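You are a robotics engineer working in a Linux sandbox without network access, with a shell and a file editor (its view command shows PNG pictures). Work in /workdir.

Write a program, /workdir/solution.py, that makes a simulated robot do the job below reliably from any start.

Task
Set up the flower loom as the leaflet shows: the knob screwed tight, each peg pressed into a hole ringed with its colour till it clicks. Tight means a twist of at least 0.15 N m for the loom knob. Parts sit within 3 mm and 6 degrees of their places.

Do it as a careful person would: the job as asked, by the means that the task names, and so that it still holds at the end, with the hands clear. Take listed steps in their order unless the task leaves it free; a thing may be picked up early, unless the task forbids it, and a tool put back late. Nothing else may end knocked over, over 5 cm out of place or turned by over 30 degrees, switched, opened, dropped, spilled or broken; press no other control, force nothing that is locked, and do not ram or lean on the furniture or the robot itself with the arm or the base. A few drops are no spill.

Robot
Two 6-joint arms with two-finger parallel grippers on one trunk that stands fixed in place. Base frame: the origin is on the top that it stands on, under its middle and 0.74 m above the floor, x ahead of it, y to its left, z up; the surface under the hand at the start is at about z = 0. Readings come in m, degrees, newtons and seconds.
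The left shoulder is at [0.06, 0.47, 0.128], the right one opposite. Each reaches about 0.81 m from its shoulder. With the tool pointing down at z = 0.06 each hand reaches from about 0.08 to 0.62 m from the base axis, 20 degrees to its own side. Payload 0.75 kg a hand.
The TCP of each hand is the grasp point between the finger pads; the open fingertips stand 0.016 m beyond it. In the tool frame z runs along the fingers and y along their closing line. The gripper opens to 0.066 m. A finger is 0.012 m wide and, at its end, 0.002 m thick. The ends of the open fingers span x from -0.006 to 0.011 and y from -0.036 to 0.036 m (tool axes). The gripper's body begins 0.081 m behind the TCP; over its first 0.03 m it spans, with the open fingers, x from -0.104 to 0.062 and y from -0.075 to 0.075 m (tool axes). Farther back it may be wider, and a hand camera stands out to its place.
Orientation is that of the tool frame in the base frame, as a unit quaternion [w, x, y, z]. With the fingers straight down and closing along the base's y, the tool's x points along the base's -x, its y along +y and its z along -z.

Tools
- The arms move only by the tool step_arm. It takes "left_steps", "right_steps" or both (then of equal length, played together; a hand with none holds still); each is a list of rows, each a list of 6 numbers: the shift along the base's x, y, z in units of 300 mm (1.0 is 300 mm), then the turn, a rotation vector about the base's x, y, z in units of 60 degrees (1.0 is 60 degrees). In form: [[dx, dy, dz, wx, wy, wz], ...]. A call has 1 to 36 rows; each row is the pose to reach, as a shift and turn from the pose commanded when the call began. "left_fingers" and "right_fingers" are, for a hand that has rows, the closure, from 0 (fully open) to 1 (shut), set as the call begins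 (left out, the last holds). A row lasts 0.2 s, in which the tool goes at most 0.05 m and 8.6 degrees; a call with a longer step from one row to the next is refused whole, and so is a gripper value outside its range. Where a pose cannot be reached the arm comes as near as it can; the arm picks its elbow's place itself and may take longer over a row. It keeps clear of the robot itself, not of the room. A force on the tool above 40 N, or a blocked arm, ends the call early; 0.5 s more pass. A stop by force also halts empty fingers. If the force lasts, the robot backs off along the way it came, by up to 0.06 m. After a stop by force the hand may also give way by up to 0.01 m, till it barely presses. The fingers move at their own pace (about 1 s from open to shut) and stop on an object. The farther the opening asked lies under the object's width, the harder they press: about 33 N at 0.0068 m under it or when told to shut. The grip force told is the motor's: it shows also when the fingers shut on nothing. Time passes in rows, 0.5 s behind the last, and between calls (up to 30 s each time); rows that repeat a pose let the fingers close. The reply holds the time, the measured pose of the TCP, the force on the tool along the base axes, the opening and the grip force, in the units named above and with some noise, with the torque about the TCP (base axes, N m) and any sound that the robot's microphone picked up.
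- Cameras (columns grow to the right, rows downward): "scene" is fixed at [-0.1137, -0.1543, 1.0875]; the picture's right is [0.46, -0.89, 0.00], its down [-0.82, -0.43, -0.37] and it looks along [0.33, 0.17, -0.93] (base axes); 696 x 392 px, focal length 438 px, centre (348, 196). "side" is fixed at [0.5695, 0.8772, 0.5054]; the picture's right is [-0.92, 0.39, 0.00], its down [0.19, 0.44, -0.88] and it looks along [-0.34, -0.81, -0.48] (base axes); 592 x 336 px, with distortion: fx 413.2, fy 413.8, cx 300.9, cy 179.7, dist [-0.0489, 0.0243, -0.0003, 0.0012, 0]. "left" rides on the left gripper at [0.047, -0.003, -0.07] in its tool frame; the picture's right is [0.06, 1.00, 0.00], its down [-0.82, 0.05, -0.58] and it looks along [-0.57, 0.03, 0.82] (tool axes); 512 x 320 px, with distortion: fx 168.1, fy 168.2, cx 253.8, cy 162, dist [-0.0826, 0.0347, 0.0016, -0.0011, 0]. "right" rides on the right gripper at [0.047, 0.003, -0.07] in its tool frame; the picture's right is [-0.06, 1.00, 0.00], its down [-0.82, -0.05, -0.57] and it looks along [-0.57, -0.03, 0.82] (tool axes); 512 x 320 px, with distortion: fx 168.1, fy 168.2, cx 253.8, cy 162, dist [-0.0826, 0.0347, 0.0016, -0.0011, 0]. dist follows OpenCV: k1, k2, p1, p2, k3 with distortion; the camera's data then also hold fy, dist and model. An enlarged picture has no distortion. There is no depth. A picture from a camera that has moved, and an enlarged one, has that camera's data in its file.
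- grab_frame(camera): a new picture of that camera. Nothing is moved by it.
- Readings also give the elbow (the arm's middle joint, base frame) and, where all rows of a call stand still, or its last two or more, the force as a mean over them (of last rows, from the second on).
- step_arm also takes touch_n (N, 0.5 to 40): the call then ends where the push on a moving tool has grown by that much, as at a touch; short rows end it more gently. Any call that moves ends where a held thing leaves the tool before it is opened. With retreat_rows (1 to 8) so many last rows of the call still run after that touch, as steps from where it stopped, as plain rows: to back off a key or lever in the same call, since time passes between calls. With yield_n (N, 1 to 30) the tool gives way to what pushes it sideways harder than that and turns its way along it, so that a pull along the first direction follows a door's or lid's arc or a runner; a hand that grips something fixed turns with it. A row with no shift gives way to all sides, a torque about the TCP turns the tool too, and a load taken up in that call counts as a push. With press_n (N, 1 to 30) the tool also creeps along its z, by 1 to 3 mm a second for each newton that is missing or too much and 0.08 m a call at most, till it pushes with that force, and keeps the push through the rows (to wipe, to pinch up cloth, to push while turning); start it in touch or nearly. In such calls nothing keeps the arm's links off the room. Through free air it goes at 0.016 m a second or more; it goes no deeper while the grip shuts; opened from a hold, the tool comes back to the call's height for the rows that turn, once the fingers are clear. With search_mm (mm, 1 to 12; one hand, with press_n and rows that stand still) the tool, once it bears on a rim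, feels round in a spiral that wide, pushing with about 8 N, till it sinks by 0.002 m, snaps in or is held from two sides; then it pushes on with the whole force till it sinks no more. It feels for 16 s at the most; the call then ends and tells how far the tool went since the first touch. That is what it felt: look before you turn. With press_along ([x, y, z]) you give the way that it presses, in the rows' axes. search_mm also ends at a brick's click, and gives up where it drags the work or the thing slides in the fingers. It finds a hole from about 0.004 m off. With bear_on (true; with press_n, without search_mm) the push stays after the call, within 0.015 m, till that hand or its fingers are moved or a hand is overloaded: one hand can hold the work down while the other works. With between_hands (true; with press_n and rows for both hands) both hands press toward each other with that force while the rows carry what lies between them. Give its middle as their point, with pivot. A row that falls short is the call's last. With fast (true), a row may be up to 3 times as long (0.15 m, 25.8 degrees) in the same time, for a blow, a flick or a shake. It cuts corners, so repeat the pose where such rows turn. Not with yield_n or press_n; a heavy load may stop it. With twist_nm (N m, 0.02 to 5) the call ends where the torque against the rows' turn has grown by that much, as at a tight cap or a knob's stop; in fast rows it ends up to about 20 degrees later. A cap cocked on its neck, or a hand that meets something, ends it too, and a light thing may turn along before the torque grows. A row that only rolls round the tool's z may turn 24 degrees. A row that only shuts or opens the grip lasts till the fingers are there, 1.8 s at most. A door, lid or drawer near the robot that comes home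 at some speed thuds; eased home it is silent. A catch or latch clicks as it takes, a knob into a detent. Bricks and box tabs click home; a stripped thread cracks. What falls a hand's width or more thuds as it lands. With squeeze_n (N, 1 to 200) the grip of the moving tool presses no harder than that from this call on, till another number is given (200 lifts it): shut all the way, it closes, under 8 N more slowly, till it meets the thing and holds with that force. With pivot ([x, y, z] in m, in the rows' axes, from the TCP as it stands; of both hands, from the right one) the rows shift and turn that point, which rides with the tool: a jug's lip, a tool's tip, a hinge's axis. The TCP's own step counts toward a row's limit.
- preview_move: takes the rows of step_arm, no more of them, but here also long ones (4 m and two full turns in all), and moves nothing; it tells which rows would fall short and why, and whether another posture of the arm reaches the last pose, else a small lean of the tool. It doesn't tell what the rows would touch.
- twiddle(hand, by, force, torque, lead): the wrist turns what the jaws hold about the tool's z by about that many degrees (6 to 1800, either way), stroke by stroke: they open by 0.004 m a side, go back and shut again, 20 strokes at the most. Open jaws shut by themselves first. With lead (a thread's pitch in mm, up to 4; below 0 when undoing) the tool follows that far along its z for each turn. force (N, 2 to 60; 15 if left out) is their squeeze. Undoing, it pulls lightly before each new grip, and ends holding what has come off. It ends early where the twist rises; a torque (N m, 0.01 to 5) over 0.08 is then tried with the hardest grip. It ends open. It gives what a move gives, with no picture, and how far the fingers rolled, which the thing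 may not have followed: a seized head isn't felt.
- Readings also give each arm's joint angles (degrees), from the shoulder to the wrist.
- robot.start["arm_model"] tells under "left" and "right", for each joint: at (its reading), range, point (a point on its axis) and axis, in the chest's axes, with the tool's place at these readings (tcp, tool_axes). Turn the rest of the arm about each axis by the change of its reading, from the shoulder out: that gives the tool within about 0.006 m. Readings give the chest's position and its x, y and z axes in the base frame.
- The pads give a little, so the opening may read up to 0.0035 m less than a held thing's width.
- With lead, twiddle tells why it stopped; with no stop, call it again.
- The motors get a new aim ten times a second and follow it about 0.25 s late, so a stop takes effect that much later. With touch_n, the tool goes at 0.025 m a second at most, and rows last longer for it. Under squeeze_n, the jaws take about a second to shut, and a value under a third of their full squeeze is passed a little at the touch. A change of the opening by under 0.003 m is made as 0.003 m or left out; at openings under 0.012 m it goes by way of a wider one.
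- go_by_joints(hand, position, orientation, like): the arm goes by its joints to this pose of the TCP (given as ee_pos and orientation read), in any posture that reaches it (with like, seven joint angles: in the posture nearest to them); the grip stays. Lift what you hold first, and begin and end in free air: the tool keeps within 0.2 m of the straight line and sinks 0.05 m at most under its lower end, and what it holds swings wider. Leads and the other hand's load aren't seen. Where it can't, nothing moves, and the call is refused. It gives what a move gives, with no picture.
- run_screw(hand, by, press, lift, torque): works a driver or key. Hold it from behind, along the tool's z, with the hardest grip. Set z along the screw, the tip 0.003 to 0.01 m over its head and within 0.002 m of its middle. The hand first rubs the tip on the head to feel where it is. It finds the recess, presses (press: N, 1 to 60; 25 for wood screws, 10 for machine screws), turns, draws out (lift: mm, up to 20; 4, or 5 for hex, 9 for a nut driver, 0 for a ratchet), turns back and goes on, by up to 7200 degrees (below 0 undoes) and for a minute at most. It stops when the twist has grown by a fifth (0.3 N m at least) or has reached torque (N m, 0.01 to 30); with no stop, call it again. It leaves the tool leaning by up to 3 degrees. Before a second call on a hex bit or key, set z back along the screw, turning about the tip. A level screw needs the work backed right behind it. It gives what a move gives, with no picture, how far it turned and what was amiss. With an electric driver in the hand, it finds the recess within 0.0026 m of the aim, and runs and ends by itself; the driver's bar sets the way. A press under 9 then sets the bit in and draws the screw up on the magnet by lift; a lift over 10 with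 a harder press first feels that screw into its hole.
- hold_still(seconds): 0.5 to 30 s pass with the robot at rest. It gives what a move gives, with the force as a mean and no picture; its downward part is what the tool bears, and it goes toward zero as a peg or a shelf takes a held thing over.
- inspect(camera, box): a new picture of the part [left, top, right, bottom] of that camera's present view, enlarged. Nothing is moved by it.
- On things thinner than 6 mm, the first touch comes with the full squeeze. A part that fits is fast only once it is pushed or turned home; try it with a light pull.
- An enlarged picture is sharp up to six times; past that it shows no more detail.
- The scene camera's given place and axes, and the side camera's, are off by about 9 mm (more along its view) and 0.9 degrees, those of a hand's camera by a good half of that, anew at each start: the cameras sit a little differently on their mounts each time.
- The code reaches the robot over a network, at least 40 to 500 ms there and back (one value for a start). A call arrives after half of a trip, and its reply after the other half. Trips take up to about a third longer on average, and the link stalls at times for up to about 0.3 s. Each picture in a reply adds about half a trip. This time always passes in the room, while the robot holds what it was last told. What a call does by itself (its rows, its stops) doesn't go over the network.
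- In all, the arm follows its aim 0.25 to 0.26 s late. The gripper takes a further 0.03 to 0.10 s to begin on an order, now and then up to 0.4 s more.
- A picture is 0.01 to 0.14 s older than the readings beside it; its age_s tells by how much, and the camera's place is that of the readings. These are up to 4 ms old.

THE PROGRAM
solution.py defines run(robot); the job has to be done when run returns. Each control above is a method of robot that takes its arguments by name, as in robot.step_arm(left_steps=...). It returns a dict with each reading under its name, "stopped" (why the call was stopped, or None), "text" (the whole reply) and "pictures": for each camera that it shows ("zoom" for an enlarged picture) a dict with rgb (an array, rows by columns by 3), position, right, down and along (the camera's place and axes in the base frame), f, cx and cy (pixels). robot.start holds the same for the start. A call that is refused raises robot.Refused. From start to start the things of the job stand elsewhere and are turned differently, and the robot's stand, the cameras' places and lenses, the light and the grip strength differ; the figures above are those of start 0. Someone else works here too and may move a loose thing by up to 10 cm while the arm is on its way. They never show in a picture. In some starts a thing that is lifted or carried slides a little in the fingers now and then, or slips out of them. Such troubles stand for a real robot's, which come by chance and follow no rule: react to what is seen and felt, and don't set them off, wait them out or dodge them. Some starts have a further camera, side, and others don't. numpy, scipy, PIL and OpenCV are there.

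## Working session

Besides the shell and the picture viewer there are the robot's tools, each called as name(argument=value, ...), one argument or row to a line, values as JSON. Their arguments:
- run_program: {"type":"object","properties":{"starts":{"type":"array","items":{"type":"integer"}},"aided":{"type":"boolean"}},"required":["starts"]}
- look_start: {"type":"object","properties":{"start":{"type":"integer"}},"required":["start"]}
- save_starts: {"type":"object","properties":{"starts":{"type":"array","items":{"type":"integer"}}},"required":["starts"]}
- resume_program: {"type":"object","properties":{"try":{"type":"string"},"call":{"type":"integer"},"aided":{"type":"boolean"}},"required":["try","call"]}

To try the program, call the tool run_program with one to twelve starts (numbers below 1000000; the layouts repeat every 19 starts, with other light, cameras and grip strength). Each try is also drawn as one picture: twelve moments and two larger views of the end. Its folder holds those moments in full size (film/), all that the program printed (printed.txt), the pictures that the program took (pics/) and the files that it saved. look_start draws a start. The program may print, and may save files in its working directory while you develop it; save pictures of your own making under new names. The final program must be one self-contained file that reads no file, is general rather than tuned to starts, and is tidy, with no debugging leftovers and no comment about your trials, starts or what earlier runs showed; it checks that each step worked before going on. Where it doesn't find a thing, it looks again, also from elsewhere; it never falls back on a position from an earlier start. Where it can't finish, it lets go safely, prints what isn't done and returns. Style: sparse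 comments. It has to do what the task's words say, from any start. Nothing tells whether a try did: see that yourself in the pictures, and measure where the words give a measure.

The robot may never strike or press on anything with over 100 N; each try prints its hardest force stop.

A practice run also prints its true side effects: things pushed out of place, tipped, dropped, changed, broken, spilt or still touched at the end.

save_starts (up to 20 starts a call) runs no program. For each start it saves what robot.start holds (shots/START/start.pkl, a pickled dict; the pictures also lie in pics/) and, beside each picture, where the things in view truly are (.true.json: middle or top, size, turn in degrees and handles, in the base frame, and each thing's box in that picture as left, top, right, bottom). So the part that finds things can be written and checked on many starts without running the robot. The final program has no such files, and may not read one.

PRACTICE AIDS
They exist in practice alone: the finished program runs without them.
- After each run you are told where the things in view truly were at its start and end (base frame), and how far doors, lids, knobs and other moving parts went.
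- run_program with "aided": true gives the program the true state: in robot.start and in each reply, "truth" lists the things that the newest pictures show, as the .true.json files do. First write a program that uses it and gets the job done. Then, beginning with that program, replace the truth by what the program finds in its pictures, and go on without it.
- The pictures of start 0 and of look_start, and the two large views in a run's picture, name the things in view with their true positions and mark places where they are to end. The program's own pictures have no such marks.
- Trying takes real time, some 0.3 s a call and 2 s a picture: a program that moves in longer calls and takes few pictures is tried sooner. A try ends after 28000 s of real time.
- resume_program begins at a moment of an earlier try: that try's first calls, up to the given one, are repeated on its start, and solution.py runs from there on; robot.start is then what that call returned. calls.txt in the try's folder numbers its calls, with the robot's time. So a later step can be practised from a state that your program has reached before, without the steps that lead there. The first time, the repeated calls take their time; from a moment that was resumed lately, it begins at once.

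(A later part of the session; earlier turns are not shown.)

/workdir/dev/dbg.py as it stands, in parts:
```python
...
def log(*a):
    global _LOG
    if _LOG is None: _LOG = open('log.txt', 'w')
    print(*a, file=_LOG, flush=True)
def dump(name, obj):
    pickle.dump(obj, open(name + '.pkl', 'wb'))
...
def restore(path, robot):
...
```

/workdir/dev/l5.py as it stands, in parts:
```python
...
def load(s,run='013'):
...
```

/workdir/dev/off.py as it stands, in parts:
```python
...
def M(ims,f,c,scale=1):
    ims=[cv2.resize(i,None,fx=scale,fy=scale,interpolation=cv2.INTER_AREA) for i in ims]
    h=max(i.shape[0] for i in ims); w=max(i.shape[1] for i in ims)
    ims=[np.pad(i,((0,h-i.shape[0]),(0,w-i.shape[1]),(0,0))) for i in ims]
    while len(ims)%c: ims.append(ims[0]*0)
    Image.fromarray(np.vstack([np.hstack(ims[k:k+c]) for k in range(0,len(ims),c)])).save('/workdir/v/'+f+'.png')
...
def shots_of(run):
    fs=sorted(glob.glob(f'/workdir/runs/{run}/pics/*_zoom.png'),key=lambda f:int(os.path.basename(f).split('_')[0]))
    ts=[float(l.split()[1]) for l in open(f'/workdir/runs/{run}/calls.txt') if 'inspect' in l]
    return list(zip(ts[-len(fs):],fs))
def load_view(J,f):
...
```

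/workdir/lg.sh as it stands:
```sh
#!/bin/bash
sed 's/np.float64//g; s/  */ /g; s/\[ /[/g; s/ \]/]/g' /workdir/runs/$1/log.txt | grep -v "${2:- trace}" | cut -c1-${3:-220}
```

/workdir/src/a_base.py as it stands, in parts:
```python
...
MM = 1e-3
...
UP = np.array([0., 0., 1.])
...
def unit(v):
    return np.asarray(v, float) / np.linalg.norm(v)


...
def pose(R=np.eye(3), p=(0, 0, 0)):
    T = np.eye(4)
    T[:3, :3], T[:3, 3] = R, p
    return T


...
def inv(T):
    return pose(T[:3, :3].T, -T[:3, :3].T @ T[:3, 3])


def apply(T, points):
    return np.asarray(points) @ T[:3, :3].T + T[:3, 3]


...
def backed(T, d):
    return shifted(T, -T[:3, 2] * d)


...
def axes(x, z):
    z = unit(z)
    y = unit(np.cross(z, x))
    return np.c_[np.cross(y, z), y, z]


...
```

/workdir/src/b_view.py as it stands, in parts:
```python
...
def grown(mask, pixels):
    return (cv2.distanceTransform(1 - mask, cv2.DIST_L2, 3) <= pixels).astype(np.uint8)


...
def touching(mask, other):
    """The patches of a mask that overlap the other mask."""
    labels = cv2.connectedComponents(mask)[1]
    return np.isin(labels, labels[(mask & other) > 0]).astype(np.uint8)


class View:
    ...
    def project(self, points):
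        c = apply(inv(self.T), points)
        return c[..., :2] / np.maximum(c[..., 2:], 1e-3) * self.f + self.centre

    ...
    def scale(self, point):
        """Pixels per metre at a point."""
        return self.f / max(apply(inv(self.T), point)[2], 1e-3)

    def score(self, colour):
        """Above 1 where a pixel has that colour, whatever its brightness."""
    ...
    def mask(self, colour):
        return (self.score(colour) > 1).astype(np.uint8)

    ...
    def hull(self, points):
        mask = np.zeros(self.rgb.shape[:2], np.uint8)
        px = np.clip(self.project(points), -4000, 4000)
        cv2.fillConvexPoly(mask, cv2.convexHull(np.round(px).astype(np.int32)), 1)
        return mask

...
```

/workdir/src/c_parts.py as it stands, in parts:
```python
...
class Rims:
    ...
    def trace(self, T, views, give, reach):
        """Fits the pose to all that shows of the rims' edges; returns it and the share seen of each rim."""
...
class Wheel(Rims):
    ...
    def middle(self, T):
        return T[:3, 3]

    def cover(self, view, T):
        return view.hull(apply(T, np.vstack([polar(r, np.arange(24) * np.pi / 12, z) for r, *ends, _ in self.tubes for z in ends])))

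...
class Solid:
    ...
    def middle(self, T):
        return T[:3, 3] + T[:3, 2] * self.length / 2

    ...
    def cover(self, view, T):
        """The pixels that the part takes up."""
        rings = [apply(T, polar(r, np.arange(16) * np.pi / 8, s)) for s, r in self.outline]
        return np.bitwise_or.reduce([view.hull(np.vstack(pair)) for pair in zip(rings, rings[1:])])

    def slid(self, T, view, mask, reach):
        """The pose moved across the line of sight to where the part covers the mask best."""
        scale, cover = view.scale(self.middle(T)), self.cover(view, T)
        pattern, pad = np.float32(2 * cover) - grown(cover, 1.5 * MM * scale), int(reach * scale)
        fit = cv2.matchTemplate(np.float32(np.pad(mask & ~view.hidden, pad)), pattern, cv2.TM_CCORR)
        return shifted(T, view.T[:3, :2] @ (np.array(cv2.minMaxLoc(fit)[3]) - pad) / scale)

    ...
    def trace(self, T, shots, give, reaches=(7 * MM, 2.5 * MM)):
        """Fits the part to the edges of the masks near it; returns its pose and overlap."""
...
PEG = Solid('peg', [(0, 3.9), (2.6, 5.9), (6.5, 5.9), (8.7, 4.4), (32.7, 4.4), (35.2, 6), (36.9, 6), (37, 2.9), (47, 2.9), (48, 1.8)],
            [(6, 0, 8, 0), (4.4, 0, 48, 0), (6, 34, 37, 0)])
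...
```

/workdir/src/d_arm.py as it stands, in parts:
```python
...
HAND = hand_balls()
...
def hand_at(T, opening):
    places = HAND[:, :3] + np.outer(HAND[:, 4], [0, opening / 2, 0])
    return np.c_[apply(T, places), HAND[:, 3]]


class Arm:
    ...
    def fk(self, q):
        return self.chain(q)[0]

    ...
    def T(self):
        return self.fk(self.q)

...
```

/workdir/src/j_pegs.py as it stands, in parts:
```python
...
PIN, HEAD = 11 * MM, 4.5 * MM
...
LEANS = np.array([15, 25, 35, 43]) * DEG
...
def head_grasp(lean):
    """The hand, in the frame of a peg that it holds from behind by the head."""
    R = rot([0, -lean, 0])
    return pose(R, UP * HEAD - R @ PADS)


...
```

```bash
cd /workdir/dev; cat > t46.py <<'E'
from off import *
import copy
run='042_start16'
J = restore(f'/workdir/runs/{run}/teal2_1598.pkl', None)
arm=J.arms[1]; J2=copy.copy(J); J2.arms=[arm]
ims=[]
fits={1659:[((2.8,0,6.5),(25.5,.1,96.7)),((0.9,.7,8.4),(28.9,-.1,95.7))],1666:[((1.6,.7,6.7),(28.9,-.1,95.7)),((5.8,.5,9.4),(15.3,.1,98.8))]}
for t,f in shots_of(run):
    if int(t) in fits:
        v=load_view(J2,f); F=arm.fk(v.q+arm.offset); im=v.rgb.copy()
        fingers=hand_at(F,.0088)[:,:3]
        for side in (1,-1): v.hidden|=v.hull(fingers[(HAND[:,4]==side)&(HAND[:,2]>-45*MM)])
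        g=int(1.6*MM*v.scale(F[:3,3]))|1; v.hidden=cv2.dilate(v.hidden,np.ones((g,g)))
        im=np.clip(im*1.8,0,255).astype(np.uint8)
        for (h,a),c in zip(fits[int(t)],((255,255,0),(255,0,0))):
            a=unit(a); G=pose(axes([1,0,0],a),np.array(h)*MM-a*HEAD)
            cs,_=cv2.findContours(PEG.cover(v,F@G),cv2.RETR_EXTERNAL,cv2.CHAIN_APPROX_NONE); cv2.drawContours(im,cs,-1,c,1)
        cs,_=cv2.findContours(v.hidden,cv2.RETR_EXTERNAL,cv2.CHAIN_APPROX_NONE); cv2.drawContours(im,cs,-1,(0,0,255),1)
        m=np.dstack([v.mask('teal')*255]*3)
        p=v.project(apply(F,[0,0,.015])).astype(int); s=int(v.scale(F[:3,3])*.024)
        for i in (im,m): ims.append(cv2.resize(np.pad(i,((300,300),(300,300),(0,0)))[p[1]-s+300:p[1]+s+300,p[0]-s//2+300:p[0]+s//2+300],(350,700),interpolation=cv2.INTER_CUBIC))
M(ims,'a',4)
E
python3 t46.py
```

```text
(no output)
```

View /workdir/v/a.png

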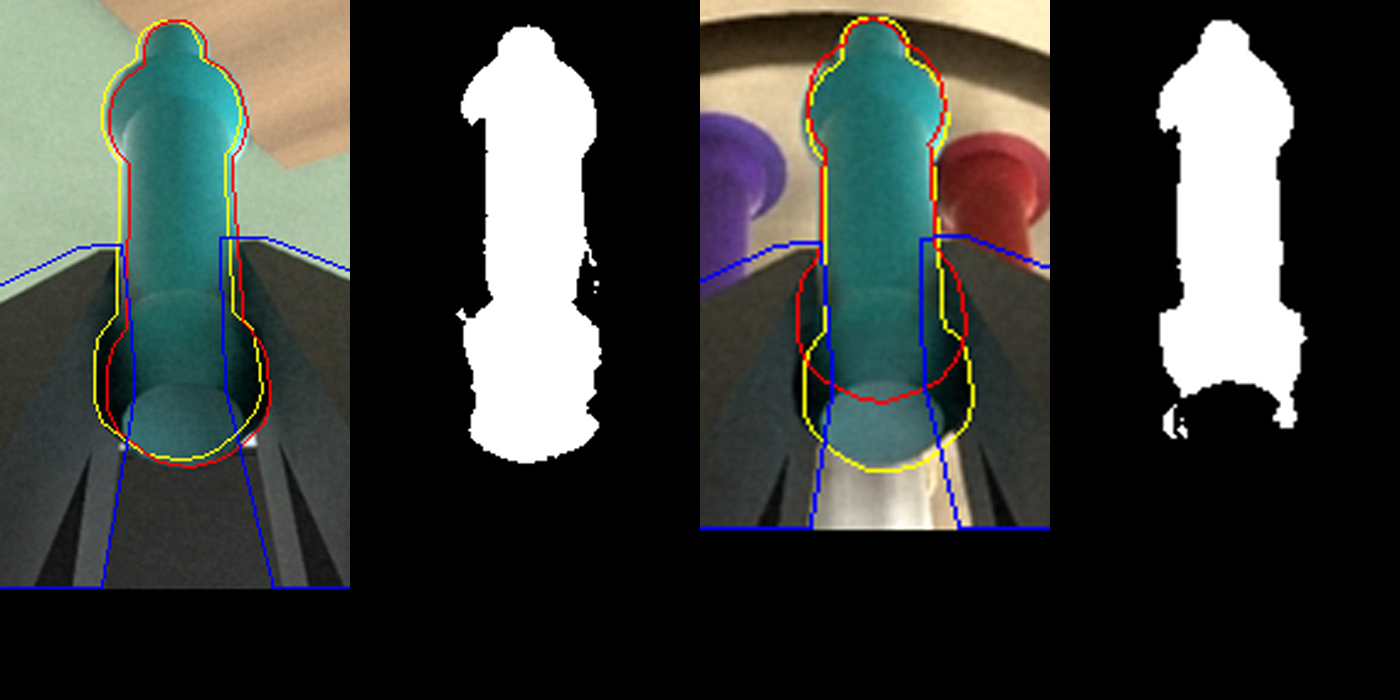

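```bash
cd /workdir/dev; cat > t47.py <<'E'
from off import *
import copy
ims=[]
for run,t1,colour in (('042_start16',1683.9,'teal'),('041_start19',1167.6,'red'),('042_start18',1515.2,'yellow'),('041_start12',1647,'teal'),('042_start15',1832,'yellow')):
    L=[l.split() for l in open(f'/workdir/runs/{run}/log.txt')]
    ts=[float(w[0]) for w in L if w[1:3]==['taker','sees'] and float(w[0])<t1][-2:]
    hand=[w[4] for w in L if w[1:4]==['peg','in','hand'] and float(w[0])<t1]
    th=[float(w[0]) for w in L if w[1:4]==['peg','in','hand'] and float(w[0])<t1][-1:]
    J = restore(f'/workdir/runs/{run}/ring.pkl', None)
    arm=[a for a in J.arms if a.name==hand[-1]][0]; J2=copy.copy(J); J2.arms=[arm]
    for t in ts+th:
        f=[f for tt,f in shots_of(run) if tt<t+.9][-1]
        v=load_view(J2,f); im=np.clip(v.rgb*1.5,0,255).astype(np.uint8); s=v.score(colour)
        m=np.dstack([np.where(s>1,255,np.where(s>.55,255,0)),np.where(s>1,255,np.where(s>.35,100,0)),np.where(s>1,255,0)]).astype(np.uint8)
        h,w=im.shape[:2]
        ims+=[i[:,w//2-h*3//8:w//2+h*3//8] for i in (im,m)]
M(ims,'a',6,.8)
E
python3 t47.py
```

```text
(no output)
```

View /workdir/v/a.png

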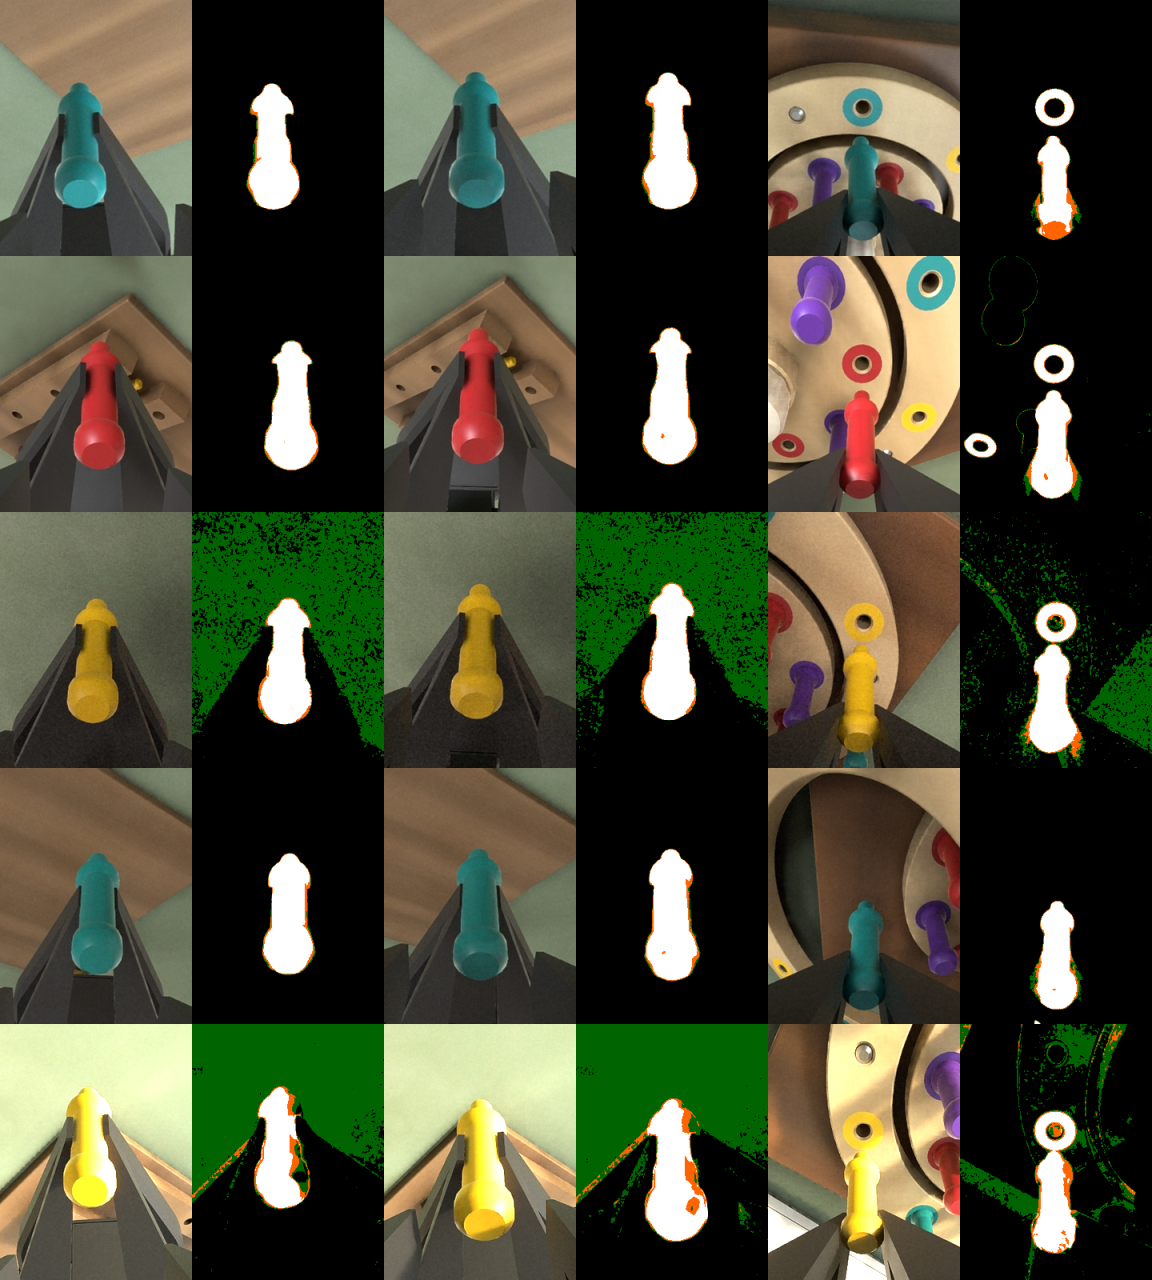

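```bash
cd /workdir/dev; cat > t48.py <<'E'
import sys,re,glob,pickle,numpy as np
np.set_printoptions(suppress=True,precision=2,linewidth=200)
V=lambda l:[np.array(m.split(),float) for m in re.findall(r'\[([^\]]*)\]',l)]
rows=[]
for r in sorted(sum([glob.glob(f'/workdir/runs/{p}*') for p in sys.argv[1:]],[])):
    c=None
    for l in open(r+'/log.txt'):
        w=l.split()
        if 'STEP' in l: c=dict(run=r.split('/')[-1],colour=w[4] if len(w)>4 else '',sees=[],hand=[],feel=[],ts=[],th=[])
        if c is None or len(w)<2: continue
        if 'taker sees' in l: c['sees'].append(V(l)[0]); c['ts'].append(float(w[0]))
        if 'take peg' in l and c['sees']: c['w']=float(w[w.index('width')+1]); c['miss']=V(l)[0]
        if 'peg in hand' in l and 'w' in c: c['hand'].append(V(l)+[float(w[-1])]); c['th'].append(float(w[0])); c['arm']=w[4]
        if w[1]=='feel': c['feel'].append(V(l)[0]); c['at']=V(l)[0][2]
        if w[1]=='press' and c['feel']: c['end']=max(c['at']-3,0)+V(l)[0][2]; c['force']=float(w[2]); c['w2']=float(w[w.index('heard:')-1]) if 'heard:' in w else 0
        if len(w)==3 and w[1]=='at' and c['feel']: c['at']=float(w[-1])
        if ' seated ' in l and w[-2:]==['True','True'] and 'w' in c and len(c['feel'])==1 and 'end' in c and len(c['hand'])==2: rows.append(c)
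pickle.dump(rows,open('hand.pk','wb'))
out=[]
for c in rows:
    p0,_,f0,_,a0=c['hand'][0]; p1,_,f1,_,a1=c['hand'][1]
    used=f1[2] if a1>1.8 else f1[2]-.7*.87*((f1-p1)@[-.5,0,.87])
    c['true']=used+c['end']
    out.append([c['true'],p0[2],f0[2],f1[2],used,p0[2]+c['sees'][1][2]*-1,c['force'],c['w'],c['end']])
pickle.dump(rows,open('hand.pk','wb'))
o=np.array(out); print(len(o)); 
for k,n in enumerate(['true','prior','fit0','fit1','used','view1 only'],0): print(n,'mean',o[:,k].mean().round(2),'sd',o[:,k].std().round(2),'err',(o[:,k]-o[:,0]).mean().round(2),(o[:,k]-o[:,0]).std().round(2))
A=np.c_[o[:,[1,2,3,5]],o[:,6],np.ones(len(o))]; x=np.linalg.lstsq(A,o[:,0],rcond=None)[0]; print(x,(A@x-o[:,0]).std())
for run in sorted({c['run'] for c in rows}):
    k=[c['run']==run for c in rows]; print(run,o[k,8].mean().round(1),o[k,8].std().round(1),(o[k,2]-o[k,0]).mean().round(1),(o[k,2]-o[k,0]).std().round(1),end=' | ')
E
python3 t48.py 041 042
```

```text
143
true mean 6.82 sd 1.44 err 0.0 0.0
prior mean 7.3 sd 0.49 err 0.47 1.39
fit0 mean 8.08 sd 1.59 err 1.25 1.41
fit1 mean 8.01 sd 1.47 err 1.19 1.28
used mean 7.65 sd 0.8 err 0.83 1.12
view1 only mean 6.32 sd 1.55 err -0.5 1.62
[ 0.15  0.21  0.51 -0.03 -0.27  1.82] 0.8983692663291207
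041_start10 -2.2 2.2 2.1 2.1 | 041_start11 -0.1 0.7 0.2 0.8 | 041_start12 -0.6 0.6 2.0 1.4 | 041_start19 -0.6 0.6 0.4 0.6 | 041_start21 -0.8 0.4 0.9 0.7 | 041_start28 -0.4 0.9 0.9 0.7 | 042_start13 -0.5 0.7 0.7 0.7 | 042_start14 -0.5 0.6 0.6 0.8 | 042_start15 -0.6 0.4 1.0 1.3 | 042_start16 -1.1 0.6 3.1 1.2 | 042_start17 -1.0 0.6 1.7 1.2 | 042_start18 -0.9 0.6 1.4 1.0 | 
```

```bash
cd /workdir/dev; cat > t49.py <<'E'
from off import *
import copy,off,re
off.note=lambda *a:None
rows=pickle.load(open('hand.pk','rb')); cache={}; out=[]
def fit(T,views,colour,give,reaches,low,search=0):
    def mask(v,T):
        m=v.mask(colour)
        if low: m=m|((v.score(colour)>low)&(grown(PEG.cover(v,T),.5*MM*v.scale(PEG.middle(T)))>0))
        return touching(m.astype(np.uint8),PEG.cover(v,T))
    if search: T=PEG.slid(T,views[0],views[0].mask(colour),search)
    return PEG.trace(T,[(v,mask(v,T)) for v in views],give,reaches)[0]
for c in rows:
    run=c['run']
    if run not in cache: cache={run:(restore(f'/workdir/runs/{run}/ring.pkl',None),shots_of(run))}
    J,sh=cache[run]; arm=[a for a in J.arms if a.name==c['arm']][0]; J2=copy.copy(J); J2.arms=[arm]
    vs=[load_view(J2,[f for tt,f in sh if tt<t+.9][-1]) for t in c['ts']]
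    for v in vs:
        F=arm.fk(v.q+arm.offset); fingers=hand_at(F,.026)[:,:3]
        for side in (1,-1): v.hidden|=v.hull(fingers[(HAND[:,4]==side)&(HAND[:,2]>-45*MM)])
        g=int(1.6*MM*v.scale(F[:3,3]))|1; v.hidden=cv2.dilate(v.hidden,np.ones((g,g)))
    lean=LEANS[np.abs(np.sin(LEANS)*100-c['hand'][0][1][0]).argmin()]
    T0=backed(F,-.02)@inv(head_grasp(lean))
    T1=fit(T0,vs[:1],c['colour'],(6*MM,6*MM,6*MM,.04,.04),(4*MM,2*MM),0,.008)
    z=lambda T:(apply(inv(F),apply(T,UP*HEAD))[2])*1e3
    truth=z(T1)+(F[:3,:3].T@T1[:3,:3]@c['sees'][1])[2]+c['true']-c['hand'][0][0][2]
    G=(3*MM,3*MM,3*MM,.04,.04),(3*MM,1.5*MM)
    es=[T1,fit(T1,vs,c['colour'],*G,0),fit(T1,vs,c['colour'],*G,.6),fit(T1,vs[1:],c['colour'],*G,0),fit(T1,vs[1:],c['colour'],*G,.6)]
    out.append([c['hand'][0][0][2]-c['true']]+[z(T)-truth for T in es]+[c['force'],run=='041_start10'])
o=np.array(out,float); o=o[o[:,-1]==0]
for k,n in enumerate(['logged','view1','both','both low','view2','view2 low']): print(n,o[:,k].mean().round(2),o[:,k].std().round(2),np.percentile(o[:,k],[0,5,95,100]))
E
time python3 t49.py
```

```text
logged 0.27 1.09 [-3.11 -1.39  1.96  3.82]
view1 -0.86 1.51 [-4.77 -3.    1.72  2.57]
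both -0.5 1.05 [-4.85 -2.17  1.07  1.92]
both low -1.16 0.93 [-4.93 -2.76  0.19  1.6 ]
view2 -0.57 1.32 [-4.01 -2.75  1.74  2.64]
view2 low -1.45 0.99 [-4.68 -3.09  0.22  1.14]
real	1m2.226s
user	1m2.282s
sys	0m0.902s
```

```bash
cd /workdir; ./lg.sh 042_start18 | grep -B12 -A28 "FAILED Refused" | cut -c1-170; ./lg.sh 042_start15 | awk '$1>1345 && $1<1440' | cut -c1-170
```

```text
 760.8 peg in hand left [1.5 -0.1 7.6] [44.5 -0.5 89.5] -> [-0.5 0. 10.9] [48.5 -0.6 87.5] across 0.04
 764.6 feel [0.3 0.1 8.5] [-3.5 5.9 2.5] 
 767.2 press 2 [-0.1 0.8 0.8] [-1.6 3.2 4.2] 10.5 
 767.2 at 6.3
 769.8 press 4 [-0.1 0.7 1.1] [2.9 -6. 10.2] 10.5 
 769.8 at 4.41
 772.6 press 7 [-0.7 1.5 1.5] [-0.5 2.3 11.1] 10.5 
 772.6 at 2.85
 775.4 press 10 [-1. 1.7 1.2] [-2.4 4.8 13.9] 10.5 
 775.4 at 1.17
 778.0 press 13 [-1.6 1.7 0.] [2.2 -1.9 15.5] 10.5 heard: snap
 778.0 seated disc 6 True True
 778.0 FAILED Refused('row 1 steps farther than a row can; nothing moved')
Traceback (most recent call last):
 File "solution.py", line 2194, in attempt
 action(*what)
 ~~~~~~^^^^^^^
 File "solution.py", line 2107, in fit_peg
 self.seat_peg(arm if grasp.kind == 'head' else self.pass_peg(arm))
 ~~~~~~~~~~~~~^^^^^^^^^^^^^^^^^^^^^^^^^^^^^^^^^^^^^^^^^^^^^^^^^^^^^
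 File "solution.py", line 2052, in seat_peg
 self.release(arm, 24 * MM)
 ~~~~~~~~~~~~^^^^^^^^^^^^^^
 File "solution.py", line 1485, in release
 arm.follow([arm.q])
 ~~~~~~~~~~^^^^^^^^^
 File "solution.py", line 720, in follow
 return self.play(aims[1:] + aims[-1:] * rest, **options)
 ~~~~~~~~~^^^^^^^^^^^^^^^^^^^^^^^^^^^^^^^^^^^^^^^^
 File "solution.py", line 691, in play
 self.read(self.robot.step_arm(**{f'{self.name}_steps': rows}, **options))
 ~~~~~~~~~~~~~~~~~~~^^^^^^^^^^^^^^^^^^^^^^^^^^^^^^^^^^^^^^^^^^^
 File "solution.py", line 2253, in f
 out = getattr(s.r, k)(**kw); s.n += 1; s.t = out.get('t', s.t)
Refused: row 1 steps farther than a row can; nothing moved

1350.3 pegs teal [234.9 202.5 6.1] [-99.8 -4.8 2.6] before 1
1350.3 plan teal shaft 18.0 2.81 [4.6 15.7 39.4 0.2 40.] tool z [-2.6 -0.1 -100.]
1356.5 hover [-0.7 0.2 -0.1] [-99.9 -5.4 -0.8]
1363.3 take peg [-0.7 1. -0.6] width 7.6 [-0.8 1. -0.3]
1377.1 peg in hand left [24.3 -0. 12.3] [-100. 0.2 -0.] -> [23.5 -0.2 12.6] [-100. -0.5 0.1] across 0.6
1383.3 taker sees [2.6 -1.2 1.8] [-0.2 0. 100.]
1385.9 taker sees [-0.2 0.1 0.2] [0.3 -0. 100.]
1390.9 take peg [0.7 -0.6 0.1] width 10.6 [0.3 -0.7 0.3]
1394.1 peg in hand right [2.7 0.1 7.2] [41.9 -0.5 90.8] -> [3.9 0.2 9.] [35.1 -0.2 93.6] across 1.96
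1394.1 FAILED Failed('the right hand cannot reach the hole')
1421.8 STEP press in teal peg 4
1428.3 pegs teal [260.1 -98.9 5.2] [51.4 -85.8 1.3] before 1
1428.3 plan teal shaft 24.0 4.0 [7.6 40. 40. 1.6 40.] tool z [0.7 -1.1 -100.]
1434.4 hover [0.3 -0.5 -0.] [51.5 -85.7 -1.4]
```

```bash
cd /workdir; ./lg.sh 042_start16 | awk '$1>1220 && $1<1420' | cut -c1-170; ./lg.sh 042_start17 | grep -B5 -A6 FAILED | cut -c1-170;  ./lg.sh 042_start14 | grep -B5 -A6 FAILED | cut -c1-170
```

```text
1222.9 saved red3 call 562
1222.9 STEP press in red peg 4
1232.6 pegs red [159. -370.7 7.2] [57.2 -81.5 9.3] before 1
1232.6 plan red shaft 13.0 -1.86 [1.4 1. 40. 0.7 -1.9] tool z [-11.8 -19.4 -97.4]
1239.3 FAILED Stopped('the right arm was stopped: out of reach')
1251.2 STEP press in red peg 4
1258.4 pegs red [159.4 -370.6 6.6] [57.9 -81.3 6.1] before 1
1258.4 plan red any 13.0 -3.89 [1.4 2.7 40. 0.2 0.7] tool z [-13.5 -17. -97.6]
1266.3 FAILED Stopped('the right arm was stopped: out of reach')
1273.6 STEP press in red peg 4
1280.7 pegs red [159.1 -370.5 6.4] [57.8 -81.3 7.] before 1
1280.7 plan red shaft 13.0 -4.62 [1.4 0.6 40. 0.7 -1.6] tool z [-13. -17.6 -97.6]
1289.6 FAILED Stopped('the right arm was stopped: out of reach')
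1295.7 STEP press in red peg 4
1302.8 pegs red [159. -370.9 7.6] [56.9 -81.6 10.] before 1
1302.8 plan red shaft 13.0 -4.28 [1.4 0.5 40. 0.2 16.5] tool z [-13.8 -51.6 -84.5]
1314.0 hover [0.5 -0. -0.1] [57.2 -81.8 5.8]
1325.1 take peg [-0.3 0.7 -1.8] width 7.7 [-0.1 1. -2.1]
1332.9 peg in hand right [19.7 0. 9.6] [-96.7 -0. 25.4] -> [18.9 0.3 11.7] [-97.3 -0.2 23.] across 0.3
1337.6 taker sees [-0.5 1.1 0.5] [3. 1. 100.]
1340.8 taker sees [-0.6 0.2 0.6] [0.8 -0.6 100.]
1351.6 take peg [-1.8 0.2 -0.4] width 23.6 [-1.8 0.7 -0.1]
1351.6 FAILED Failed('the fingers missed the peg')
1382.1 STEP press in red peg 4
1389.5 pegs red [340.2 -99.1 5.8] [60.5 79.6 -0.2] before 1
1389.5 plan red shaft 24.0 4.0 [7.6 25.4 40. 1.5 40.] tool z [-0.1 -0.1 -100.]
1393.2 hover [0. -0. -0.1] [60.4 79.6 -1.9]
1401.6 take peg [-0.7 0.1 -1.] width 7.7 [-0.5 -1.3 -0.5]
1410.9 peg in hand right [24. 0. 11.] [-100. -0.1 -0.] -> [23.9 0.2 12.7] [-99.9 0.2 -3.9] across 0.51
1415.7 taker sees [-0.1 1. -1.8] [2.6 0.7 100.]
1418.6 taker sees [-0.1 0.2 0.] [0.3 0. 100.]
 723.3 seated disc 2 True True
 728.6 saved purple3 call 378
 728.6 STEP press in purple peg 4
 734.8 pegs purple [211.5 237.9 6.3] [26.3 96.5 1.2] before 1
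 734.8 plan purple shaft 14.0 1.69 [2.6 3.7 39.5 -0. 40.] tool z [7.1 26.1 -96.3]
 741.5 FAILED Failed('a purple peg is not where it should be')
 754.7 STEP press in purple peg 4
 760.9 pegs before 1
 767.6 pegs purple [177.5 288.1 6.6] [19.3 98.1 2.6] yellow [268.5 278.9 12.1] [-5.1 99.8 2.2] yellow [285.4 212.8 10.5] [80.6 59.1 2.7] before 2
 767.6 saved purple4_767 call 396
 767.6 STEP press in purple peg 4
 776.1 pegs purple [177.8 288. 6.2] [18.5 98.3 0.3] before 1
--
1085.2 take peg [1. 0.3 -1.2] width 7.7 [1. 0.6 -1.3]
1091.1 peg in hand right [20.7 0.1 6.6] [-96.6 -0.7 25.9] -> [20.1 0.2 7.7] [-96.9 0.3 24.9] across 0.36
1093.9 taker sees [-1.4 3.2 0.6] [0.1 1.5 100.]
1096.5 taker sees [0.1 0.2 -0.3] [-0.1 -0.2 100.]
1106.5 take peg [1.4 1. 0.1] width 22.4 [0.5 1.5 0.8]
1106.5 FAILED Failed('the fingers missed the peg')
1134.5 STEP press in red peg 4
1141.4 pegs red [359.1 -119.4 6.3] [64.9 76.1 -0.4] before 1
1141.4 plan red shaft 24.0 4.0 [7.6 31.6 40. 1.5 40.] tool z [-0.3 -0.3 -100.]
1144.5 hover [-0. -0.7 -0.1] [64.9 76. -2.3]
1151.8 take peg [0.3 -0.1 -0.] width 7.5 [0.4 -2.2 0.2]
1159.7 peg in hand right [23.1 -0.1 10.3] [-100. 0.6 -0.1] -> [22.8 0.3 12.4] [-99.9 -0. -3.2] across 0.61
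 901.9 take peg [0.6 -0.2 -0.8] width 7.6 [0.8 0.1 0.]
 907.8 peg in hand left [18.4 -0.1 5.9] [-96.6 0.3 26.] -> [18.9 0.2 6.2] [-96.5 0.1 26.1] across 0.67
 913.6 taker sees [5.2 0.4 -7.8] [-1.1 0.8 100.]
 915.8 taker sees [-1.2 -0.2 1.2] [1.3 0.2 100.]
 925.2 take peg [-0.4 0.3 0.1] width 24.3 [-1.1 0.2 0.3]
 925.2 FAILED Failed('the fingers missed the peg')
 952.8 STEP press in red peg 2
 959.5 pegs red [86.1 -215.3 6.3] [-73. -68.3 0.5] before 1
 959.5 plan red shaft 24.0 4.0 [7.6 40. 34.9 1.5 40.] tool z [-0.3 -0.3 -100.]
 966.0 hover [-0.3 -1.2 -0.] [-73. -68.3 -1.8]
 973.1 take peg [0.8 -1. -1.] width 7.5 [0.5 -3.5 -0.9]
 985.8 peg in hand right [23. -0.1 11.5] [-100. 0.6 -0.4] -> [23.5 0.1 12.] [-100. -0.3 -2.4] across 0.5
```

```bash
cd /workdir/dev; cat > t50.py <<'E'
import sys,re,glob,numpy as np
np.set_printoptions(suppress=True,precision=1,linewidth=200)
V=lambda l:[np.array(m.split(),float) for m in re.findall(r'\[([^\]]*)\]',l)]
out=[]
for r in sorted(sum([glob.glob(f'/workdir/runs/{p}*') for p in sys.argv[1:]],[])):
    g=None
    for l in open(r+'/log.txt'):
        w=l.split()
        if 'STEP' in l: g=None; sees=0
        if 'peg in hand' in l and g is None: g=V(l); lean=None
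        if 'taker sees' in l: sees=1
        if 'take peg' in l and g and sees:
            h,a=g[2],g[3]/100; hp=g[0]
            s=lambda P,h: 4.5+(np.array(P)-h)@a
            out.append((s([11.5,0,0],(h+hp)/2),s([3,0,10.5],(h+hp)/2),a[2],float(w[w.index('width')+1]),V(l)[0][0],r[-7:],w[0])); sees=0
for o in sorted(out)[:28]: print(np.array(o[:5]),*o[5:])
print(len(out),np.percentile([o[0] for o in out],[25,50,75]))
E
python3 t50.py 038 041 042
```

```text
[ 9.6 20.3  0.2 23.6 -1.8] start16 1351.6
[ 9.8 20.8  0.3 24.3 -0.4] start14 925.2
[10.4 21.2  0.2 10.6  0.2] _start4 1201.4
[10.7 21.5  0.2 10.5 -3.5] start16 1193.9
[11.3 22.2  0.2 22.4  1.4] start17 1106.5
[11.4 22.3  0.3 10.5  0.3] start14 724.9
[11.4 22.1  0.2 10.7 -1.1] start12 869.2
[11.7 22.7  0.3 10.7  0.6] start12 1471.0
[11.9 22.8  0.3 10.6  0.7] start28 657.9
[12.4 23.3  0.3 24.4  0.1] start12 1176.0
[12.6 23.4  0.2 10.6 -0.7] start14 1201.8
[12.6 21.2  0.  10.9  1.5] _start5 1432.8
[13.2 21.6 -0.  10.5  0.7] start18 1059.5
[13.6 21.9 -0.  10.9  0.5] start10 1090.1
[14.4 22.4 -0.  10.4 -1.1] start19 1079.3
[14.6 22.8 -0.  10.6 -0.4] start13 1288.3
[14.7 23.1 -0.  10.7 -0.2] start21 864.6
[14.9 23.3 -0.  10.5 -0.2] start18 1129.0
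[14.9 23.7  0.  10.4  0.7] _start4 1374.0
[15.2 23.8  0.  10.7  0.7] _start1 1787.6
[15.3 23.7 -0.   9.8 -1.7] start15 1716.0
[15.3 23.9  0.  10.4  0.3] _start4 1126.4
[15.3 23.4 -0.  10.5  0.3] _start5 958.6
[15.4 23.9  0.  10.6  0.5] _start4 696.6
[15.5 24.   0.  10.7  0.3] start17 1338.7
[15.6 25.   0.1  8.8 -1.3] start12 1032.5
[15.6 24.6  0.1 10.4 -2.5] start19 1360.3
[15.6 23.9 -0.  10.7  0.2] start17 624.1
223 [16.3 16.7 17.2]
```

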